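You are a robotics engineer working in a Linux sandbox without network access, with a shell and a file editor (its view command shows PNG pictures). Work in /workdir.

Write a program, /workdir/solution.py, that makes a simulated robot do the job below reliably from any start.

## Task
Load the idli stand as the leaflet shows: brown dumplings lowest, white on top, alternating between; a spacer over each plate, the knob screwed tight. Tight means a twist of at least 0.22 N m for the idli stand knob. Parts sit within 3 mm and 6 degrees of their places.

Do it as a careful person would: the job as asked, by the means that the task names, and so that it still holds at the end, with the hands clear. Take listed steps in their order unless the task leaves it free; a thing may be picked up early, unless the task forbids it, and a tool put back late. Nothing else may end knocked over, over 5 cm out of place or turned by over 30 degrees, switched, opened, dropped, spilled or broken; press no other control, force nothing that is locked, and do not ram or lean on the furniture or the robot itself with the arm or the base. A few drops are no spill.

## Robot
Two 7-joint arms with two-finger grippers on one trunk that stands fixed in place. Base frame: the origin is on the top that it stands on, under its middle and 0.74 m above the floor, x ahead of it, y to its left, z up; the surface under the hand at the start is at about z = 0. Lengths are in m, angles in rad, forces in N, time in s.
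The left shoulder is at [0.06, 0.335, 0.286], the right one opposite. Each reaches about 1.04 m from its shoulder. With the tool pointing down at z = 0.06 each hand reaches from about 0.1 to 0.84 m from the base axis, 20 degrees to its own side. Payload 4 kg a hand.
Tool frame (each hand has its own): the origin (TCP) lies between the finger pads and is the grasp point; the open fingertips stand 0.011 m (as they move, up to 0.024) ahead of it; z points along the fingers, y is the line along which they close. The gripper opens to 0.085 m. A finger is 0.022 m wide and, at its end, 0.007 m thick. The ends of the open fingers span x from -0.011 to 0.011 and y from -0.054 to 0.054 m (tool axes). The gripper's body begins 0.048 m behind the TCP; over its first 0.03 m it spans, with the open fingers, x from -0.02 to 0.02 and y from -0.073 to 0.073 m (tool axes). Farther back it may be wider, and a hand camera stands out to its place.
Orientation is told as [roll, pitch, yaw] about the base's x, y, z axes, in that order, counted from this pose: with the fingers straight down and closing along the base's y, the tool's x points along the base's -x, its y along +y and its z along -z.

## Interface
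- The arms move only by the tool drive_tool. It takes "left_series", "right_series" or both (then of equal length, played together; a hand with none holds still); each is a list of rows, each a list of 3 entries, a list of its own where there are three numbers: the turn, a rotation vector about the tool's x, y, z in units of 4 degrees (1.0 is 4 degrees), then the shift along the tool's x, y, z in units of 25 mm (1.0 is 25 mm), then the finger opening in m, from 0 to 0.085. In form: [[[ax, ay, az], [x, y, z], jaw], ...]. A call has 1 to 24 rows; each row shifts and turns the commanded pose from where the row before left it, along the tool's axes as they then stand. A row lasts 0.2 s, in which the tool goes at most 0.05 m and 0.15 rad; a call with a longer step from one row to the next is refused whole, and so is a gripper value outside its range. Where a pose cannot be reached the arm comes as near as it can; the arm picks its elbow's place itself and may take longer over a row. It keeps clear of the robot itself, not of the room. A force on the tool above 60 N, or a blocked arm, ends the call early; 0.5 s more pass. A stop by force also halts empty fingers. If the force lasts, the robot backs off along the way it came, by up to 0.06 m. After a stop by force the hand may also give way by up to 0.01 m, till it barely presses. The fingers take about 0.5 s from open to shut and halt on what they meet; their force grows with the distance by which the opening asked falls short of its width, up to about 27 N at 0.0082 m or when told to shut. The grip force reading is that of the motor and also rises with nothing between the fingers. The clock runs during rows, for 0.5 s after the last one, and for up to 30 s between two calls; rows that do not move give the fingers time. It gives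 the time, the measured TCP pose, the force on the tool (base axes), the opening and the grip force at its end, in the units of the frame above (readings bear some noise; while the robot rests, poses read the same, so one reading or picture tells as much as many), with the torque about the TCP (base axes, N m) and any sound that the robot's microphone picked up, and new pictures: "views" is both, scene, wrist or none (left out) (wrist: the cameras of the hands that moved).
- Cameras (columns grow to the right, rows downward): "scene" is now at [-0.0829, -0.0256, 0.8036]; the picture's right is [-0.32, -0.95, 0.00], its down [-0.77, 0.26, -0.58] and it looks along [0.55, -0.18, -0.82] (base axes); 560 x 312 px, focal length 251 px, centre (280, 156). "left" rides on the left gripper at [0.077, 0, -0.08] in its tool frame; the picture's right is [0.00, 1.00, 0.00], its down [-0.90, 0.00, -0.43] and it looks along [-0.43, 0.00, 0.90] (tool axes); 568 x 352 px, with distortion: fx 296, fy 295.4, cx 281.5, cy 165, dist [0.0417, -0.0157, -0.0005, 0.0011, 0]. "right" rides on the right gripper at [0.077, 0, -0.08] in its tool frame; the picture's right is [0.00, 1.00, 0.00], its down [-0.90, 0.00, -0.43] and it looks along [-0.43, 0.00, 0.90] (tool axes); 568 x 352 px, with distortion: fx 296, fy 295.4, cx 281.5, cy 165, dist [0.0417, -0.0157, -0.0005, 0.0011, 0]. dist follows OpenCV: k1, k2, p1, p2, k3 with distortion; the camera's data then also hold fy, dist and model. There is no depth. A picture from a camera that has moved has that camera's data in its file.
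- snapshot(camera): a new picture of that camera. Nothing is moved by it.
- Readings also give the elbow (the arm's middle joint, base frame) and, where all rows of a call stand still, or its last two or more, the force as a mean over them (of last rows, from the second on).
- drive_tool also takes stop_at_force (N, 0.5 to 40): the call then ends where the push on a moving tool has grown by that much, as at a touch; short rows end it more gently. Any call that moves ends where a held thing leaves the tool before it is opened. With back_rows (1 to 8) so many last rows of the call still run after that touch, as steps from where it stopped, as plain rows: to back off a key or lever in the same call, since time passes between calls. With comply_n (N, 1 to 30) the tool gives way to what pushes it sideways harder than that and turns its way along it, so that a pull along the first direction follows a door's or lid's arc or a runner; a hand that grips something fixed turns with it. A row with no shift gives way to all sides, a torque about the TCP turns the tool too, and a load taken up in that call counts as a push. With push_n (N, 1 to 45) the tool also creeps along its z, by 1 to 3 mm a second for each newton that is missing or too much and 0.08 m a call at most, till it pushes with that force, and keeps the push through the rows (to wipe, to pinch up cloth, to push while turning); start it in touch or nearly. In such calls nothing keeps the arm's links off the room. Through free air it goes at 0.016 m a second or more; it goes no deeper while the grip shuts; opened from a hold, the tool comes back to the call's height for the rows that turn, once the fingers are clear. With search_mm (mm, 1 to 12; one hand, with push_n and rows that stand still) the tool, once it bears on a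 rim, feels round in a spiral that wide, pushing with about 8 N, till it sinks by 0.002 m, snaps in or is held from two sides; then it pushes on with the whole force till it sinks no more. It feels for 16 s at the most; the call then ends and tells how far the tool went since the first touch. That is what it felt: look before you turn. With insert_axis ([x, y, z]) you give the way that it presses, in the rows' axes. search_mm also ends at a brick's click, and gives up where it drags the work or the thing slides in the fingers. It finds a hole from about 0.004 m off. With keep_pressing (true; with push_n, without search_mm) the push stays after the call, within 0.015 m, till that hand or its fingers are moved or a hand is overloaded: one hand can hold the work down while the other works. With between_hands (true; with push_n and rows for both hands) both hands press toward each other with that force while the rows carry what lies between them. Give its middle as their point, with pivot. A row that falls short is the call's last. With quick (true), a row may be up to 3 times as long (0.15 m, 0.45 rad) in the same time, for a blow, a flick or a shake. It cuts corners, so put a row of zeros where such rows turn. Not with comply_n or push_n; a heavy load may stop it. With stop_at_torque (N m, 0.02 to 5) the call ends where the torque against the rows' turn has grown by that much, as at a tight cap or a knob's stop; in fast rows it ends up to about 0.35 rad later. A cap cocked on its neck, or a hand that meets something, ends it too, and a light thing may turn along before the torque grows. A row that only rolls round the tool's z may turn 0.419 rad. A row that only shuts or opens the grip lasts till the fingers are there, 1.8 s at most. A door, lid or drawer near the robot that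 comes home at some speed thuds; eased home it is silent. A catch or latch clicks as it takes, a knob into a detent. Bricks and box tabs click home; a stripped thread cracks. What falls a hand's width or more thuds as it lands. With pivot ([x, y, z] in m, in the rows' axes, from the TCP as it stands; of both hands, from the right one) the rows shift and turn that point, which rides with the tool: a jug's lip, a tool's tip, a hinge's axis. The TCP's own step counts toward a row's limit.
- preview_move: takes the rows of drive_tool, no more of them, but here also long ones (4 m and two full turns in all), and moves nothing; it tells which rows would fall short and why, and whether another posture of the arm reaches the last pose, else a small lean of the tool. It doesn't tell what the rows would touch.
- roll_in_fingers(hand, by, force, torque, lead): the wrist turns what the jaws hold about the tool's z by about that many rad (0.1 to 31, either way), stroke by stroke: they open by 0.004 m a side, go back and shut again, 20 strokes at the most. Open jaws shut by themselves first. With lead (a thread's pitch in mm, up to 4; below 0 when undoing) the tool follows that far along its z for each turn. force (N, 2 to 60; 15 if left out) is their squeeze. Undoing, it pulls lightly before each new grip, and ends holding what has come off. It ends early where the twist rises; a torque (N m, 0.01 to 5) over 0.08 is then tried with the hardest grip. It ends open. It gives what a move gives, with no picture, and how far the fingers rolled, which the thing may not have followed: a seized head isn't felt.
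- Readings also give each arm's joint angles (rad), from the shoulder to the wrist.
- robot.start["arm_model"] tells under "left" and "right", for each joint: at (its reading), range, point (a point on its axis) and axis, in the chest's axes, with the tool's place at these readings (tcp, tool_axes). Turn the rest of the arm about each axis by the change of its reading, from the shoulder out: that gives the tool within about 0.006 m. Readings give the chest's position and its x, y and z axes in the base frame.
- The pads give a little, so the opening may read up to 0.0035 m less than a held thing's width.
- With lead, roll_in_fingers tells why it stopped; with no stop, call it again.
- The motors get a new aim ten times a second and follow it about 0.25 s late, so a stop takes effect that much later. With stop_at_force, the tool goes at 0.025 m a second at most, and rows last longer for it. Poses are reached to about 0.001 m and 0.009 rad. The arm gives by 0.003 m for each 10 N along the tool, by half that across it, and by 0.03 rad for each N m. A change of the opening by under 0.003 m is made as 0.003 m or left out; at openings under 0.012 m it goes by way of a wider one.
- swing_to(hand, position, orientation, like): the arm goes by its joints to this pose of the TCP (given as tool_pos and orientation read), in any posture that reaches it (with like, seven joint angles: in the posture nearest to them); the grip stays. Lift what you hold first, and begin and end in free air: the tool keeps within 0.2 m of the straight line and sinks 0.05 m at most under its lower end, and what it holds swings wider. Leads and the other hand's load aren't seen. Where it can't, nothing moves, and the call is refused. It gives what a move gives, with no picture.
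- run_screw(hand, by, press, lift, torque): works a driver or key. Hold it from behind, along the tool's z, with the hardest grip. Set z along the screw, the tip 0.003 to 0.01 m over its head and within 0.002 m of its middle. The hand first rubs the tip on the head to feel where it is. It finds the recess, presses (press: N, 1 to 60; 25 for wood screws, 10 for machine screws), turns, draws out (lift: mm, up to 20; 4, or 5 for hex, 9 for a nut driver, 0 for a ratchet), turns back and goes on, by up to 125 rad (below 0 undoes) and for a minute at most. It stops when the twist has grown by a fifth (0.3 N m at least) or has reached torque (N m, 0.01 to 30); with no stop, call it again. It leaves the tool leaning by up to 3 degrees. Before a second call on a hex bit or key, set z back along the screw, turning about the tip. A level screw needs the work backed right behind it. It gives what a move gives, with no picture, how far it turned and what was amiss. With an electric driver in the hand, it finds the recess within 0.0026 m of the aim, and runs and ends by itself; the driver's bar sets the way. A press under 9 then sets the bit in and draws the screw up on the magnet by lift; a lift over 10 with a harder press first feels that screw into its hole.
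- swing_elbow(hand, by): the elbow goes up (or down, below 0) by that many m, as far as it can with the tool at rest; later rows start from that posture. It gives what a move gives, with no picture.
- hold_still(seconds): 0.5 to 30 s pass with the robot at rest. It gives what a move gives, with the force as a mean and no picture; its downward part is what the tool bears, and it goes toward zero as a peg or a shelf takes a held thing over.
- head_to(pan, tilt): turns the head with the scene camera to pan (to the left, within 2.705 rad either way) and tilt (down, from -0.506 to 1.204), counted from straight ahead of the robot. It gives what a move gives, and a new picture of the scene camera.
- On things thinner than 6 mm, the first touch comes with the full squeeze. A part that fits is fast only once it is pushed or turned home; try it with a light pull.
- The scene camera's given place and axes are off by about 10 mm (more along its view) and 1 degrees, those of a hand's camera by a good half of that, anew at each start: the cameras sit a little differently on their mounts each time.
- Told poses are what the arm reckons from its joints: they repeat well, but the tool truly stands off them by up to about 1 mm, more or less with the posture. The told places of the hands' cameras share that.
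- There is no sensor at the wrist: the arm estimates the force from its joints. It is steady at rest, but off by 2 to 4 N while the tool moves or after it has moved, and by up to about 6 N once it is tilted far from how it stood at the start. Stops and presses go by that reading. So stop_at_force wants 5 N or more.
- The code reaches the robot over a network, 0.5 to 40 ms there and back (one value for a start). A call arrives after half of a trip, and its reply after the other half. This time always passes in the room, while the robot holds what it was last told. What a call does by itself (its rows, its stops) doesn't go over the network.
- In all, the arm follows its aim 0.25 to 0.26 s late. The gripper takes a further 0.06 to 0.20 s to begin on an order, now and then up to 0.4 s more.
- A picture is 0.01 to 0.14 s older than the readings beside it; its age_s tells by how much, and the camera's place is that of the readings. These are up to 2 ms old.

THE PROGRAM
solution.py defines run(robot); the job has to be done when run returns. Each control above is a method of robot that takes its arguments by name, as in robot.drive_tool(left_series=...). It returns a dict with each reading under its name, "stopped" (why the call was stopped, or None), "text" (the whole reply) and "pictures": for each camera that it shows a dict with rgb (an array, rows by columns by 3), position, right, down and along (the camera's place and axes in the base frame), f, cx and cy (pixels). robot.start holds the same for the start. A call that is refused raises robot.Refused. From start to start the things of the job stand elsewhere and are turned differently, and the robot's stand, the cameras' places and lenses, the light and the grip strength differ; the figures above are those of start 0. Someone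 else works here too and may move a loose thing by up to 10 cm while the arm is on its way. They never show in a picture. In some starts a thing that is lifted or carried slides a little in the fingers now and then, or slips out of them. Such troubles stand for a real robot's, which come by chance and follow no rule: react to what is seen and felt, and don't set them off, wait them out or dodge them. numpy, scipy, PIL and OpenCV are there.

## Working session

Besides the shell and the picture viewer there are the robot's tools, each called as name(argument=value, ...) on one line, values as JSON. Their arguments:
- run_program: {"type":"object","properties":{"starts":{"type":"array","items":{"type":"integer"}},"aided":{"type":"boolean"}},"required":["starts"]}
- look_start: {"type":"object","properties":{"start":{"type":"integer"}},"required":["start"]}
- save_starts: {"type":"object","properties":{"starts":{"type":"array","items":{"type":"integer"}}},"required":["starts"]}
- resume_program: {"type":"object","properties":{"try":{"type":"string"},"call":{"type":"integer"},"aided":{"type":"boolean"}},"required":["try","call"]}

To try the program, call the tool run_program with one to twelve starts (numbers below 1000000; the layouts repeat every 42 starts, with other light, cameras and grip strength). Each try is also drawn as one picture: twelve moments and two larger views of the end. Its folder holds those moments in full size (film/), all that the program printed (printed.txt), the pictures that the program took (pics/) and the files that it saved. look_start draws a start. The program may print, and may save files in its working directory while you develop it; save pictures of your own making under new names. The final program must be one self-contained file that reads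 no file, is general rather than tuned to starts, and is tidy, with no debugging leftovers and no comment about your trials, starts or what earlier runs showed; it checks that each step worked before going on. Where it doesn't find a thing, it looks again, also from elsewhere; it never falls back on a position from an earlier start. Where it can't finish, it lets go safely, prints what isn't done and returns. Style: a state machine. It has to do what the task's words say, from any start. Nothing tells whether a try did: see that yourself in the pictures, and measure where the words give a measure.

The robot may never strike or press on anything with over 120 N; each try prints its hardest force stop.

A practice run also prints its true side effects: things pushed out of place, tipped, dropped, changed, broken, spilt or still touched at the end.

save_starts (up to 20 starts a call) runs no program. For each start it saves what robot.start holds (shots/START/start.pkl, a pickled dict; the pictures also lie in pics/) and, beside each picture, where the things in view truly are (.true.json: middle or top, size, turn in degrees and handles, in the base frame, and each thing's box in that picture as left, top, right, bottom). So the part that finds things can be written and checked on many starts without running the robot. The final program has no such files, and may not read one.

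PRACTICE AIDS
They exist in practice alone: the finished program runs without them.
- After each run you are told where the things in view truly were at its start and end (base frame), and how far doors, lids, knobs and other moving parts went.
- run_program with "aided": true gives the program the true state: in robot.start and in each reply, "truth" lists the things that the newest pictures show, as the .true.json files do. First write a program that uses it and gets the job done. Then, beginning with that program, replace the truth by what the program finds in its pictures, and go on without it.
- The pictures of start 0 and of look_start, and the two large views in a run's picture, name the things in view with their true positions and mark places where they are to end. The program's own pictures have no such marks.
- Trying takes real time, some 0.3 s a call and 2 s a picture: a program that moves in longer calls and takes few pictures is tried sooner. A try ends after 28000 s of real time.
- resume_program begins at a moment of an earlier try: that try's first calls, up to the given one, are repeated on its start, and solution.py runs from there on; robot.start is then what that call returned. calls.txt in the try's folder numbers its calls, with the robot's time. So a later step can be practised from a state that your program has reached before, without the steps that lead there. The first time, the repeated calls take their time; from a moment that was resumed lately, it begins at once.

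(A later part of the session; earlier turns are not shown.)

```bash
cd /workdir; cat src/h_world.py
```

```text
# ---------------------------------------------------------------- what stands where

HEADINGS = np.arange(36) * 10 * DEG
TRUNK_FOOT = (0.0, 0.0, 0.056, 0.05)
TRUNK_BRACKET, BRACKET_TOP = Patch(np.array([-0.025, 0.0, 0.0]), 0.0, np.array([0.21, 0.07])), 0.125
MAST_AT, MAST_SLOPE, MAST_RADIUS = 0.031, -0.258, 0.026     # its middle is at x = MAST_AT + MAST_SLOPE * z
HEAD = (-0.11, 0.0, 0.80, 0.14)
CAMERA = np.array([0.077, 0.0, -0.08])
BETWEEN_FINGERS = turn(1, -21 * DEG) @ UP       # lines of sight in the tool frame
PAST_LOAD = [turn(1, -9 * DEG) @ turn(0, side * 30 * DEG) @ UP for side in (-1, 1)]
TIPPING = (-42 * DEG, 66 * DEG)                 # the widest leans near the table
SUPPLY = {PLATE: 3, SPACER: 3, KNOB: 1, BROWN: 6, WHITE: 6}


def opposite(side):
    return SIDES[1 - SIDES.index(side)]


@dataclass
class Transfer:
    """One way to take a part and put it somewhere else."""
    cost: float
    side: str
    part: Thing
    goal: Thing
    pick_heading: float
    pick_lean: float
    place_lean: float
    pick_joints: np.ndarray
    place_joints: np.ndarray


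class World:
    """The program's picture of the table, and the planning that rests on it."""

    def __init__(self, arms):
        self.arms = arms
        self.table = self.leaflet = self.tray = self.stand = None
        self.loose = []         # parts that lie about
        self.stack = []         # parts that are on the stand
        self.parked = {}        # side: joint angles at which that arm waits
        self.fallen = False     # whether a part may have fallen
        self.mirages = []       # what looked like a fallen part, and was none

    def things(self):
        return self.loose + self.stack + ([self.stand] if self.stand else [])

    def top(self):
        """The highest plate on the stand, or the bare stand."""
        return ([self.stand] + [part for part in self.stack if part.kind is PLATE])[-1]

    def lacking(self, kind):
        return SUPPLY[kind] - sum(part.kind is kind for part in self.loose + self.stack)

    def on_stand(self, part):
        return part.kind is not STAND and part.bottom > 0.015

    def plate_under(self, part):
        """The plate that a small part lies on or over, or None."""
        plates = [plate for plate in [self.top()] + self.loose if plate and plate.kind is PLATE and part.kind.rests]
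        return next((plate for plate in plates if gap(part.middle, plate.at) < PLATE.radius - 0.006), None)

    def ground(self, point):
        """The height of the table or the tray at a point."""
        return TRAY_FLOOR if point is not None and self.tray and self.tray.inset(point) > 0 else 0.0

    def floor(self, part):
        """The height of what a fallen part would lie on."""
        plate = self.plate_under(part)
        if plate is None:
            return self.ground(part.middle)
        in_well = min(gap(part.middle, well_of(plate, index)) for index in range(4)) < 0.012
        return plate.at[2] + (WELL_FLOOR if in_well else PLATE_FACE)

    def deck(self, part):
        """The height that the fingers stay above beside a part."""
        plate = self.plate_under(part)
        return (plate.at[2] + PLATE_FACE if plate else part.bottom) + 0.0025

    # ------------------------------------------------------------ keeping up to date

    def follow_stand(self, view, new_plate=None, slack=0.0):
        """Finds the stand, its top plate or one just put on; the stack follows a shift of more than `slack`."""
        top = new_plate or self.top()
        if top is None:
            sighting = next((s for s in spot(view, STAND, lambda _: 0.0) if self.table.inset(s.thing.at) > 0), None)
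            self.stand = sighting and sighting.thing
            return sighting
        sighting = find_near(view, top, STACKED if top.kind is PLATE else STANDING, lambda s: in_place(s, top),
                             [part for part in self.loose if part.kind is PLATE and not self.on_stand(part)])
        if sighting is None:
            return None
        if gap(sighting.thing.at, top.at) >= (slack if view.trusted and sighting.shown > 0.5 else 0.012):
            spin = turn(2, sighting.thing.yaw - top.yaw if sighting.holes and not new_plate else 0.0)
            old, new = at_height(top.at, 0), at_height(sighting.thing.at, 0)
            for part in self.stack + [self.stand]:
                part.at, part.axes = new + spin @ (part.at - old), spin @ part.axes
        return sighting

    def observe(self, view):
        """Brings everything up to date with a picture taken by an empty hand."""
        x, y = self.leaflet.size / 2 + 0.004
        view.cover(self.leaflet.world([(a, b, z) for a in np.linspace(-x, x, 9) for b, z in (
            (-y, 0), (y, 0), (LEAFLET_LEAN / 2 - y, LEAFLET_HEIGHT / 2), (LEAFLET_LEAN - y, LEAFLET_HEIGHT))]))
        sighting = self.follow_stand(view)
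        if self.stand:
            cover_rod(view, self.stand)
            if sighting and self.top().kind is PLATE:
                self.find_fallen(view, self.top())
            for part in self.stack + [self.stand]:
                view.cover(part.place(part.skin(24)))
        missed = [part for part in self.loose if not self.refit(view, part) and plainly_shows(view, part)]
        for kind, count in SUPPLY.items():
            if sum(part.kind is kind for part in self.stack) < count:
                self.loose += [Thing(kind, s.thing.at, s.thing.axes, self.fallen and bool(kind.rests))
                               for s in spot(view, kind, self.ground)
                               if (kind is PLATE or s.shown > 0.7 and not self.plate_under(s.thing))
                               and self.is_new(view, s.thing)]
        for part in missed:
            part.credit -= 1
            if part.credit < 0 or self.lacking(part.kind) < 0:
                self.loose.remove(part)
        self.find_fallen(view)

    def refit(self, view, part):
        """Corrects a loose part's place by a picture; False if the picture does not bear it out."""
        if self.on_stand(part) or part.upset or not view.shows(view.project(part.middle)):
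            return True
        sighting = fit(view, part, reach=0.005 if view.trusted else 0.012)
        if confirmed(sighting):
            part.credit = min(part.credit + 1, 2)
            if view.trusted and sighting.shown > 0.55:
                part.at, part.axes = sighting.thing.at, sighting.thing.axes
        return confirmed(sighting)

    def is_new(self, view, part):
        """Whether a part seen fairly from above is none of the known things, and lies where a part can lie."""
        known = self.loose + [other for other in self.mirages if other.kind is part.kind]
        if self.on_stand(part):
            known += self.stack[self.stack.index(self.top()):]
        return (self.table.inset(part.at) > 0 and gap(part.at, TRUNK_FOOT) > TRUNK_FOOT[2] + 0.01
                and gap(view.origin, part.at) < 1.5 * (view.origin - part.at) @ UP
                and all(gap(part.middle, other.middle) > 0.024 for other in known))

    def find_fallen(self, view, plate=None):
        """Notes missing parts however they lie: on the given plate of the stand, or else round the stand."""
        for kind in SUPPLY:
            if not (self.fallen and kind.rests and self.lacking(kind) > 0):
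                continue
            z = plate.at[2] + WELL_FLOOR if plate else 0.0
            wells = [view.project(well_of(plate, index) + kind.waist * UP) for index in range(4 if plate else 0)]
            for pixel in blobs(view, kind, z) + [pixel for pixel in wells if coloured_like(view, kind, pixel, z)]:
                floor = self.floor(resting(kind, view.onto([pixel], z + kind.waist)[0], z))
                guess = resting(kind, view.onto([pixel], floor + kind.waist)[0], floor)
                part = abs(floor - z) < 0.015 and self.is_new(view, guess) and attitude([view], guess)
                if part and self.is_new(view, part):
                    self.loose.append(Thing(kind, at_height(part.middle, floor), doubt=True))

    # ------------------------------------------------------------ obstacles

    def obstacles(self, other_arm=None, without=()):
        """Everything but the given things; `other_arm` is the (side, joints) of the resting arm."""
        found = Obstacles()
        found.posts.append(TRUNK_FOOT)
        found.balls.append(HEAD)
        found.add_box(TRUNK_BRACKET, BRACKET_TOP, 0.0)
        found.add_solid(Patch(np.zeros(3), 0.0, np.zeros(2)), [
            (normal, (MAST_AT, 0, 0)) for normal in ((1, 0, -MAST_SLOPE), (-1, 0, MAST_SLOPE), (0, 1, 0), (0, -1, 0))],
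            MAST_RADIUS)
        shoulders = self.table.local([arm.shoulder for arm in self.arms.values()])
        for normal, edge in (((0, 1, 0), self.table.size[1] / 2 - 0.01), ((1, 0, 0), self.table.size[0] / 2 + 0.02),
                             ((-1, 0, 0), self.table.size[0] / 2 + 0.02)):
            wall = np.multiply(normal, max(edge, (shoulders @ normal).max() + 0.11))
            found.add_solid(self.table, [(np.negative(normal), wall)], 0.0)
        found.add_box(self.leaflet, LEAFLET_HEIGHT, 0.006 if self.stand else 0.025, LEAFLET_LEAN)
        if self.stand is None:
            found.add_box(self.table, ROD_TOP, 0.0)
        if self.tray:
            found.add_box(self.tray, TRAY_FLOOR, 0.0)
            for axis in (0, 1):
                for sign in (-1, 1):
                    size, middle = self.tray.size.copy(), np.zeros(3)
                    size[axis], middle[axis] = 0.008, sign * (size[axis] / 2 - 0.004)
                    found.add_box(Patch(self.tray.world(middle), self.tray.heading, size), TRAY_RIM, 0.0)
        for thing in self.things():
            if thing not in without:
                found.posts += thing.posts()
        if other_arm:
            arm = self.arms[other_arm[0]]
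            found.posts += own_column(arm)
            position, axes, elbow, wrist = arm.forward(other_arm[1])
            coarse = np.array([(0.01, 0, z, 0.085) for z in (-0.04, -0.11, -0.18, -0.25)])
            found.balls += list(np.vstack([arm.link_balls(elbow, wrist), carried(coarse, position, axes)])
                                + [0, 0, 0, 0.02])
        return found

    def around(self, side, without=()):
        """The obstacles for one arm while the other one is parked."""
        other = opposite(side)
        return self.obstacles((other, self.parked[other]), without)

    def choose_parking(self):
        """Folds each arm high over its base, turned as far outward as the walls allow."""
        obstacles = self.obstacles()
        for side, arm in self.arms.items():
            outward = np.sign(arm.shoulder[1]) * np.arange(-0.3, 1.21, 0.1)
            joints = np.array([(pan, lift, 0, 1.55 - lift, 0, 1.6, 0)
                               for pan in outward for lift in (-0.15, 0.05, -0.35)]) * arm.sign
            room = arm_clearance(arm, obstacles, joints, hand_balls(0.085))
            away = joints[:, 0] * arm.sign[0] * np.sign(arm.shoulder[1])
            self.parked[side] = joints[np.argmax(np.minimum(room, 0.08) + 0.02 * away - 0.01 * joints[:, 1])]

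    def free_spots(self, part, near, count):
        """Some places with room for this part, the nearest to a point first; for a dumpling, the tray's first."""
        points = level_grid(near, 0.6, 0.025).reshape(-1, 3)
        radius = part.kind.radius + 0.05
        obstacles = self.obstacles(without=[part])
        obstacles.posts += [post for arm in self.arms.values() for post in own_column(arm)]
        obstacles.posts.append((*self.stand.at[:2], PLATE.radius + 0.06, ROD_TOP))
        rims = points[:, None] + np.vstack([ring(radius - 0.01, 0.012, 16), ring(radius / 2, 0.012, 8)])
        free = obstacles.clearance(np.concatenate([rims, np.full(rims.shape[:2] + (1,), 0.01)], -1)) > 0
        free &= self.table.inset(points) > radius + 0.03
        others = np.array([thing.middle for thing in self.things() if thing is not part])
        on_tray = (self.tray.inset(points) > 0.035) & (part.kind in DUMPLINGS) & (
            np.linalg.norm((points[:, None] - others)[..., :2], axis=-1).min(1) > 0.055)
        points[on_tray, 2] = TRAY_FLOOR
        order = np.argsort(np.linalg.norm(points - at_height(near, 0), axis=1) - on_tray)
        spots = []
        for point in points[order[(free | on_tray)[order]]]:
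            if len(spots) < count and all(gap(point, other) > 0.06 for other in spots):
                spots.append(point)
        return spots

    # ------------------------------------------------------------ planning

    def viewpoints(self, side, point, distance, leans, sight=BETWEEN_FINGERS, balls=None):
        """(cost, joints) of the postures from which a hand's camera has a point on a given line of sight."""
        options, obstacles = [], self.around(side)
        for lean in np.multiply(leans, DEG):
            axes = tool_axes(HEADINGS, lean)
            positions = point - axes @ (CAMERA + distance * sight)
            rated = postures(self.arms[side], obstacles, positions[:, None], axes,
                             hand_balls(0.085) if balls is None else balls, room=0.025)
            slant = np.arccos(np.clip(-UP @ axes[0] @ sight, -1, 1))
            options += [(cost + 2 * slant, joints) for cost, joints
                        in zip(rated.cost.ravel(), rated.joints.reshape(-1, 7)) if np.isfinite(cost)]
        return options

    def in_sight(self, side, joints, part):
        """Whether nothing stands between a part and a hand's camera in this posture."""
        position, axes = self.arms[side].forward(joints)[:2]
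        line = np.linspace(part.middle, position + axes @ CAMERA, 20)[3:]
        return self.obstacles(without=[part]).clearance(np.c_[line, np.full(len(line), 0.008)]) > 0

    def hover(self, part):
        """How far above its place a part is brought before it goes straight down."""
        return max(ROD_TOP + 0.025 - part.at[2], 0.07) if self.on_stand(part) else 0.09

    def grip(self, part, heading, lean):
        """Where the TCP goes to hold a part: a toppled one by its middle, and clear of what it lies on."""
        kind = part.kind
        if part.upset:
            point = part.middle - tool_axes(heading, lean)[..., 2] * (fingertip(kind.width) - 0.3 * kind.radius)
        else:
            point = part.at + grip_offset(kind, heading, lean)
        point[..., 2] = np.maximum(point[..., 2], self.deck(part) + finger_drop(kind, lean))
        return point

    def approaches(self, side, part, lean, headings, obstacles):
        """Rates the straight ways down to the grip on a part."""
        rises = np.linspace(0, self.hover(part), 5)[:, None] * UP
        return postures(self.arms[side], obstacles, self.grip(part, headings, lean)[:, None] + rises,
                        tool_axes(headings, lean), hand_balls(part.kind.clear))

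    def keyed(self, goal):
        """Whether it matters how the part is turned at this goal."""
        return goal.kind is PLATE and self.on_stand(goal) and goal.at[2] > COLLAR_TOP + TIER / 2

    def can_build_at(self, point, ease=4.0):
        """Whether a hand could stand plumb over a stand at this point, to screw the knob on."""
        knob = Thing(KNOB, at_height(point, ROD_TOP))
        free = all(gap(point, part.at) > STAND.radius + part.kind.radius + 0.004 for part in self.loose)
        return (free and self.tray.inset(point) < -STAND.radius - 0.006 or gap(point, self.stand.at) < 0.001) and min(
            self.approaches(side, knob, 0.0, HEADINGS[::3], self.around(side, [self.stand])).cost.min()
            for side in SIDES) < ease

    def stays_in_reach(self, part):
        """Whether a part could still be taken with all plates on the stand."""
        if gap(part.at, self.stand.at) > 0.17:
            return True
        for side in SIDES:
            obstacles = self.around(side, [part])
            obstacles.posts.append((*self.stand.at[:2], PLATE.radius, ROD_TOP - 0.015))
            for lean in np.multiply(part.kind.leans[:1 if part.kind is KNOB else 4], DEG):
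                if self.approaches(side, part, lean, HEADINGS, obstacles).cost.min() < 3:
                    return True
        return False

    def transfers(self, part, goal, joints, without=()):
        """The ways to bring a part to a goal, the best first; `joints` is how the arms stand."""
        options = []
        shift = goal.yaw - part.yaw if self.keyed(goal) else 0.0
        leans = (0,) if part.kind is KNOB and self.on_stand(goal) else part.kind.leans
        for side in SIDES:
            obstacles = self.around(side, [part, *without])
            for rank, lean in enumerate(np.multiply(leans, DEG)):
                if options and 0.25 * rank > min(option.cost for option in options):
                    break
                pick = self.approaches(side, part, lean, HEADINGS, obstacles)
                if not np.isfinite(pick.cost).any():
                    continue
                place = self.approaches(side, goal, lean, HEADINGS + shift, obstacles)
                first, second = pick.joints.reshape(-1, 7), place.joints.reshape(-1, 7)
                total = (0.25 * rank + pick.cost.reshape(-1, 1) + place.cost.reshape(1, -1)
                         + 0.1 * travel_cost(first, joints[side])[:, None]
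                         + 0.3 * travel_cost(first[:, None], second[None]))
                total = np.nan_to_num(total, nan=np.inf, posinf=np.inf)
                steps = np.arange(len(first)) // 2
                if self.keyed(goal):
                    total[(steps[:, None] - steps) % (len(HEADINGS) // 4) != 0] = np.inf
                for i in np.argsort(total.min(1))[:3]:
                    j = total[i].argmin()
                    if np.isfinite(total[i, j]):
                        options.append(Transfer(total[i, j], side, part, goal, HEADINGS[steps[i]],
                                                lean, lean, first[i], second[j]))
        return sorted(options, key=lambda option: option.cost)

    def turnings(self, part, joints):
        """The ways to put a toppled part on a free spot, the wrist tipping it toward upright; the best first."""
        options, pointing = [], bearing((0, 0), part.axes[:, 2])
        goals = [Thing(part.kind, point, doubt=True) for point in self.free_spots(part, part.middle, 14)]
        skews = np.array([0, -15, 15, -35, 35] if part.tilt < 150 * DEG else range(-75, 91, 15)) * DEG
        for side in SIDES:
            obstacles, picks = self.around(side, [part]), []
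            for way, lean in product((1, -1), np.linspace(*TIPPING, 10)):
                headings = pointing + skews + np.pi * (way < 0)
                rated = self.approaches(side, part, lean, headings, obstacles)
                after = np.clip(lean + way * part.tilt, *TIPPING)
                costs = (rated.cost + 4 * max(part.tilt - abs(after - lean) - 10 * DEG, 0)
                         + 3 * np.sin(part.tilt) * np.abs(skews)[:, None])
                i, flip = np.unravel_index(costs.argmin(), costs.shape)
                if np.isfinite(costs[i, flip]):
                    picks.append((costs[i, flip], headings[i], lean, after, rated.joints[i, flip]))
            for (cost, heading, lean, after, first), goal in product(sorted(picks, key=lambda p: p[0])[:4], goals):
                rated = self.approaches(side, goal, after, HEADINGS[::2], obstacles)
                total = np.nan_to_num(rated.cost + 0.3 * travel_cost(rated.joints, first), nan=np.inf, posinf=np.inf)
                if np.isfinite(total.min()):
                    options.append(Transfer(cost + total.min() + 0.1 * travel_cost(first, joints[side]), side, part, goal,
                                            heading, lean, after, first, rated.joints.reshape(-1, 7)[total.argmin()]))
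        return sorted(options, key=lambda option: option.cost)


def cover_rod(view, stand):
    view.cover(stand.place(np.vstack([ring(ROD_RADIUS + 0.001, z, 12) for z in (COLLAR_TOP, ROD_TOP)])))


def plainly_shows(view, part):
    """Whether a picture would have to show the part if it were there."""
    return (view.scale_at(part.middle) > 650 and (view.origin - part.middle) @ UP > gap(view.origin, part.at)
            and view.shows(view.project(part.place(1.15 * part.skin(12)))).mean() > (0.7 if part.kind is PLATE else 0.9))
```

```bash
cd /workdir; cat src/k_rig.py; cat src/a_head.py
```

```text
# ---------------------------------------------------------------- moving and looking

ARM_GIVE = 0.0006           # m by which the commanded pose leads the tool for each N of push
SOFT_HOLD = 0.45            # N of grip force that empty fingers at rest do not read
STILL = (np.zeros(3), np.zeros(3))


class Trouble(Exception):
    """A step did not go as planned; the state machine looks again and tries anew."""


def finger_hulls(opening):
    """Corner points, in the tool frame, of convex pieces that cover the fingers in a picture."""
    tip, half = fingertip(opening), opening / 2
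    pad = [(x, half + y, tip - z) for x in (-0.0115, 0.0115) for y in (-0.0005, 0.008) for z in (-0.0005, 0.04)]
    link = [(x, y, z) for x in (-0.015, 0.015) for y, z in (
        (half + 0.002, tip - 0.022), (half + 0.016, tip - 0.018), (0.075, -0.055), (half + 0.002, -0.06))]
    return [np.array(piece) * (1, side, 1) for piece in (pad, link) for side in (-1, 1)]


class Hand:
    """One arm with its gripper and camera."""

    def __init__(self, rig, side):
        self.rig, self.side = rig, side
        self.arm = Arm(rig.robot.start, side)
        self.mount = None       # the correction of the camera's told pose, once measured
        self.load = None        # the part that it holds, in the tool frame
        self.opening = 0.085
        self.aim = self.pose

    def reading(self, name):
        return np.array(self.rig.state[f"{self.side}_{name}"], float)

    @property
    def pose(self):
        return self.reading("tool_pos"), axes_from_angles(self.reading("orientation"))

    @property
    def joints(self):
        return self.reading("joint angles")

    @property
    def width(self):
        return float(self.reading("width"))

    @property
    def held(self):
        """The part that it holds, in the base frame."""
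        return self.load.carried_to(*self.pose)

    def feels_load(self):
        """Whether the fingers press on something."""
        if self.load.kind in DUMPLINGS:
            return self.squeeze(self.opening)
        return self.width > 0.005 and self.reading("grasp_force") > 10

    def balls(self):
        return np.vstack([hand_balls(self.width)] + ([self.load.balls()] if self.load else []))

    def play(self, rows, **options):
        """Drives rows of (turn, shift) in tool axes; returns why they were stopped, or None."""
        series = [[np.divide(spin, 4 * DEG).tolist(), np.divide(shift, 0.025).tolist(), self.opening]
                  for spin, shift in rows]
        stopped = None
        while series and not stopped:
            stopped = self.rig.call("drive_tool", **{f"{self.side}_series": series[:24]}, **options)["stopped"]
            series = series[24:]
        if stopped and self.load and "left the tool" in stopped:
            self.aim = self.pose
            raise Trouble(f"the {self.load.kind.name} slipped")
        return stopped

    def move(self, position, axes=None, step=0.025, **options):
        """Goes straight to a pose. Returns why the move was stopped, or None."""
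        start, start_axes = self.aim
        axes = start_axes if axes is None else axes
        spin = rotation_vector(start_axes.T @ axes)
        count = max(1, int(np.ceil(max(np.linalg.norm(position - start) / step, np.linalg.norm(spin) / 0.1))))
        stopped = self.play([(spin / count, (position - start) / count @ start_axes @ rotation(spin * i / count))
                             for i in range(count)], **options)
        there = np.linalg.norm(self.pose[0] - position) < 0.004 and not stopped
        self.aim = (np.array(position), axes) if there else self.pose
        return stopped

    def rise(self, height, **options):
        return self.move(self.aim[0] + height * UP, **options)

    def reach(self, target, axes=None, point=np.zeros(3), within=0.0006, **options):
        """Brings a point of the tool frame to a target, and corrects what the readings show to be left."""
        axes = self.aim[1] if axes is None else axes
        stopped = self.move(target - axes @ point, axes, **options)
        for tolerance in (0.012, 0.006, 0.004):
            error = target - self.pose[0] - self.pose[1] @ point
            if stopped or np.linalg.norm(error) > tolerance:
                raise Trouble(f"the {self.side} hand did not get there ({stopped or 'it fell short'})")
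            if np.abs(error).max() < within:
                break
            stopped = self.move(self.aim[0] + 0.8 * error)

    def grip(self, opening):
        self.opening = float(opening)
        self.play([STILL] * 2)

    def squeeze(self, opening):
        """Closes on something soft and gives the fingers time to come to rest; whether they then feel it."""
        self.opening = opening
        forces = []
        for count in (8, 2, 2, 2, 2):
            forces = [] if self.play([STILL] * count) else forces + [self.reading("grasp_force")]
            if len(forces) > 1 and SOFT_HOLD < max(forces) and max(forces[-2:]) < 4:
                return True
        return False

    def roll(self, angle, step=0.4, **options):
        """Turns about the tool's z, with any push built up first. Returns whether a rising twist stopped it."""
        count = int(np.ceil(abs(angle) / step))
        push = options.get("push_n", 0)
        still = [STILL] * (4 if push else 0)
        stopped = self.play(still + [(angle / count * UP, np.zeros(3)) for _ in range(count)], **options)
        position, axes = self.pose
        self.aim = (position if stopped else position + ARM_GIVE * push * axes[:, 2] if push else self.aim[0]), axes
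        return bool(stopped) and "torque" in stopped

    def roll_left(self, direction):
        """How far the wrist can still roll that way (+1 or -1) about the tool's z."""
        ends = np.sort(self.arm.limits[6] * self.arm.sign[6] * direction)
        return ends[1] - 0.15 - self.joints[6] * self.arm.sign[6] * direction

    def press_down(self, force):
        self.play([STILL] * 4, push_n=force, insert_axis=(-UP @ self.pose[1]).tolist())
        self.aim = self.pose[0] - ARM_GIVE * force * UP, self.aim[1]

    def nudge_down(self, force):
        """Presses down for a moment, then eases off."""
        before = self.pose[0][2]
        self.press_down(force)
        if self.pose[0][2] < before - 0.003:
            self.aim = self.pose[0], self.aim[1]
        else:
            self.rise(ARM_GIVE * force)

    def is_held_down(self):
        """Whether what the fingers hold stays where it is under a light pull upward."""
        before, row = self.pose[0][2], 0.0025 * UP @ self.pose[1]
        self.play([(np.zeros(3), row)] * 2 + [STILL])
        risen = self.pose[0][2] - before
        self.play([(np.zeros(3), -row)] * 2)
        return risen < 0.002

    def swing(self, joints, splits=2):
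        """Goes to a posture by the joints; in halves where the whole is refused."""
        position, axes = self.arm.forward(joints)[:2]
        try:
            reply = self.rig.call("swing_to", hand=self.side, position=position.tolist(),
                                  orientation=angles_from_axes(axes).tolist(), like=joints.tolist())
        except Trouble:
            if not splits:
                raise
            for stop in ((self.joints + joints) / 2, joints):
                self.swing(stop, splits - 1)
            return
        self.aim = position, axes
        if reply["stopped"] or np.linalg.norm(self.pose[0] - position) > 0.008:
            self.aim = self.pose
            raise Trouble(f"the {self.side} arm's swing was stopped ({reply['stopped']})")

    def look(self):
        view = self.close_up(self.rig.robot.snapshot(camera=self.side)["pictures"][self.side])
        return self.rig.masked(view, self)

    def close_up(self, picture):
        """A picture of this hand's camera, in which only the fingers count as being in the way."""
        view, (position, axes) = View(picture, self.mount), self.pose
        for piece in finger_hulls(self.width):
            view.cover(position + piece @ axes.T)
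        return view


class Rig:
    """The robot: its two hands, its head and its latest readings."""

    def __init__(self, robot):
        self.robot = robot
        self.state = robot.start
        self.hands = {side: Hand(self, side) for side in SIDES}

    def call(self, name, **arguments):
        try:
            self.state = getattr(self.robot, name)(**arguments)
        except self.robot.Refused as refusal:
            raise Trouble(f"{name} was refused ({refusal})") from None
        return self.state

    def masked(self, view, carrier=None):
        """Marks where the robot itself shows in a picture taken by a hand or by the head."""
        view.cover(np.vstack([ring(TRUNK_FOOT[2], z, 16) for z in (0, TRUNK_FOOT[3])]))
        view.cover(TRUNK_BRACKET.world([(*corner * TRUNK_BRACKET.size, z) for z in (TRUNK_FOOT[3], BRACKET_TOP)
                                        for corner in np.array(list(product((-0.5, 0.5), repeat=2)))]))
        view.hide(np.array([(MAST_AT + MAST_SLOPE * z, 0, z, MAST_RADIUS) for z in np.arange(BRACKET_TOP, 0.7, 0.025)]))
        for hand in self.hands.values():
            view.hide(np.array([(*hand.arm.shoulder[:2], z, 0.05) for z in np.arange(0.02, 0.32, 0.04)]))
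            if hand is not carrier:
                view.hide(hand.arm.balls(hand.joints, hand_balls(hand.width)))
        return view

    def look_from_head(self, pan, tilt):
        return self.masked(View(self.call("head_to", pan=pan, tilt=tilt)["pictures"]["scene"]))

"""Loads the idli stand: three plates, a spacer and four dumplings on each, then the knob.

Layers, from the bottom up: geometry, arm model, obstacles, cameras and detectors, motion,
and the state machine (class Job) that works through the leaflet's steps.
Lengths are in metres and angles in radians, in the robot's base frame unless noted.
"""
from dataclasses import dataclass, field
from enum import Enum
from functools import cached_property
from itertools import chain, islice, product
from operator import attrgetter, itemgetter

import cv2
import numpy as np
from scipy import ndimage
from scipy.optimize import least_squares
from scipy.sparse.csgraph import dijkstra
from scipy.spatial import cKDTree
from scipy.spatial.transform import Rotation

SIDES = ("left", "right")
UP = np.array([0.0, 0.0, 1.0])
DEG = np.pi / 180


# ---------------------------------------------------------------- geometry

def wrap(angle, period=2 * np.pi):
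    return (angle + period / 2) % period - period / 2


def flat(heading):
    """Level unit vector(s) with the given heading."""
    return np.stack([np.cos(heading), np.sin(heading), np.zeros_like(heading)], -1)


def at_height(point, z):
    return np.array([point[0], point[1], z], float)


def gap(a, b):
    """Level distance between two points."""
    return float(np.hypot(a[0] - b[0], a[1] - b[1]))


def bearing(start, end):
    return float(np.arctan2(end[1] - start[1], end[0] - start[0]))


def turn(axis, angle):
    """Rotation matrices about the x (0), y (1) or z (2) axis."""
    angle = np.asarray(angle, float)
    i, j = (axis + 1) % 3, (axis + 2) % 3
    out = np.zeros(angle.shape + (3, 3))
    out[..., axis, axis] = 1
    out[..., i, i] = out[..., j, j] = np.cos(angle)
    out[..., j, i] = np.sin(angle)
    out[..., i, j] = -np.sin(angle)
    return out


def rotation(vector):
    return Rotation.from_rotvec(vector).as_matrix()


def rotation_vector(matrix):
    return Rotation.from_matrix(matrix).as_rotvec()


def tool_axes(heading, lean):
    """Fingers down, leaned toward the heading; a positive lean puts the camera on top."""
    return turn(2, heading) @ turn(1, np.pi - np.asarray(lean)) @ turn(2, np.pi)


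def ring(radius, z, count, phase=0.0):
    return radius * flat(phase + np.arange(count) * 2 * np.pi / count) + z * UP


FINGERS_DOWN = np.diag([-1.0, 1.0, -1.0])


def axes_from_angles(angles):
    return Rotation.from_euler("xyz", angles).as_matrix() @ FINGERS_DOWN


def angles_from_axes(axes):
    return Rotation.from_matrix(axes @ FINGERS_DOWN).as_euler("xyz")
```

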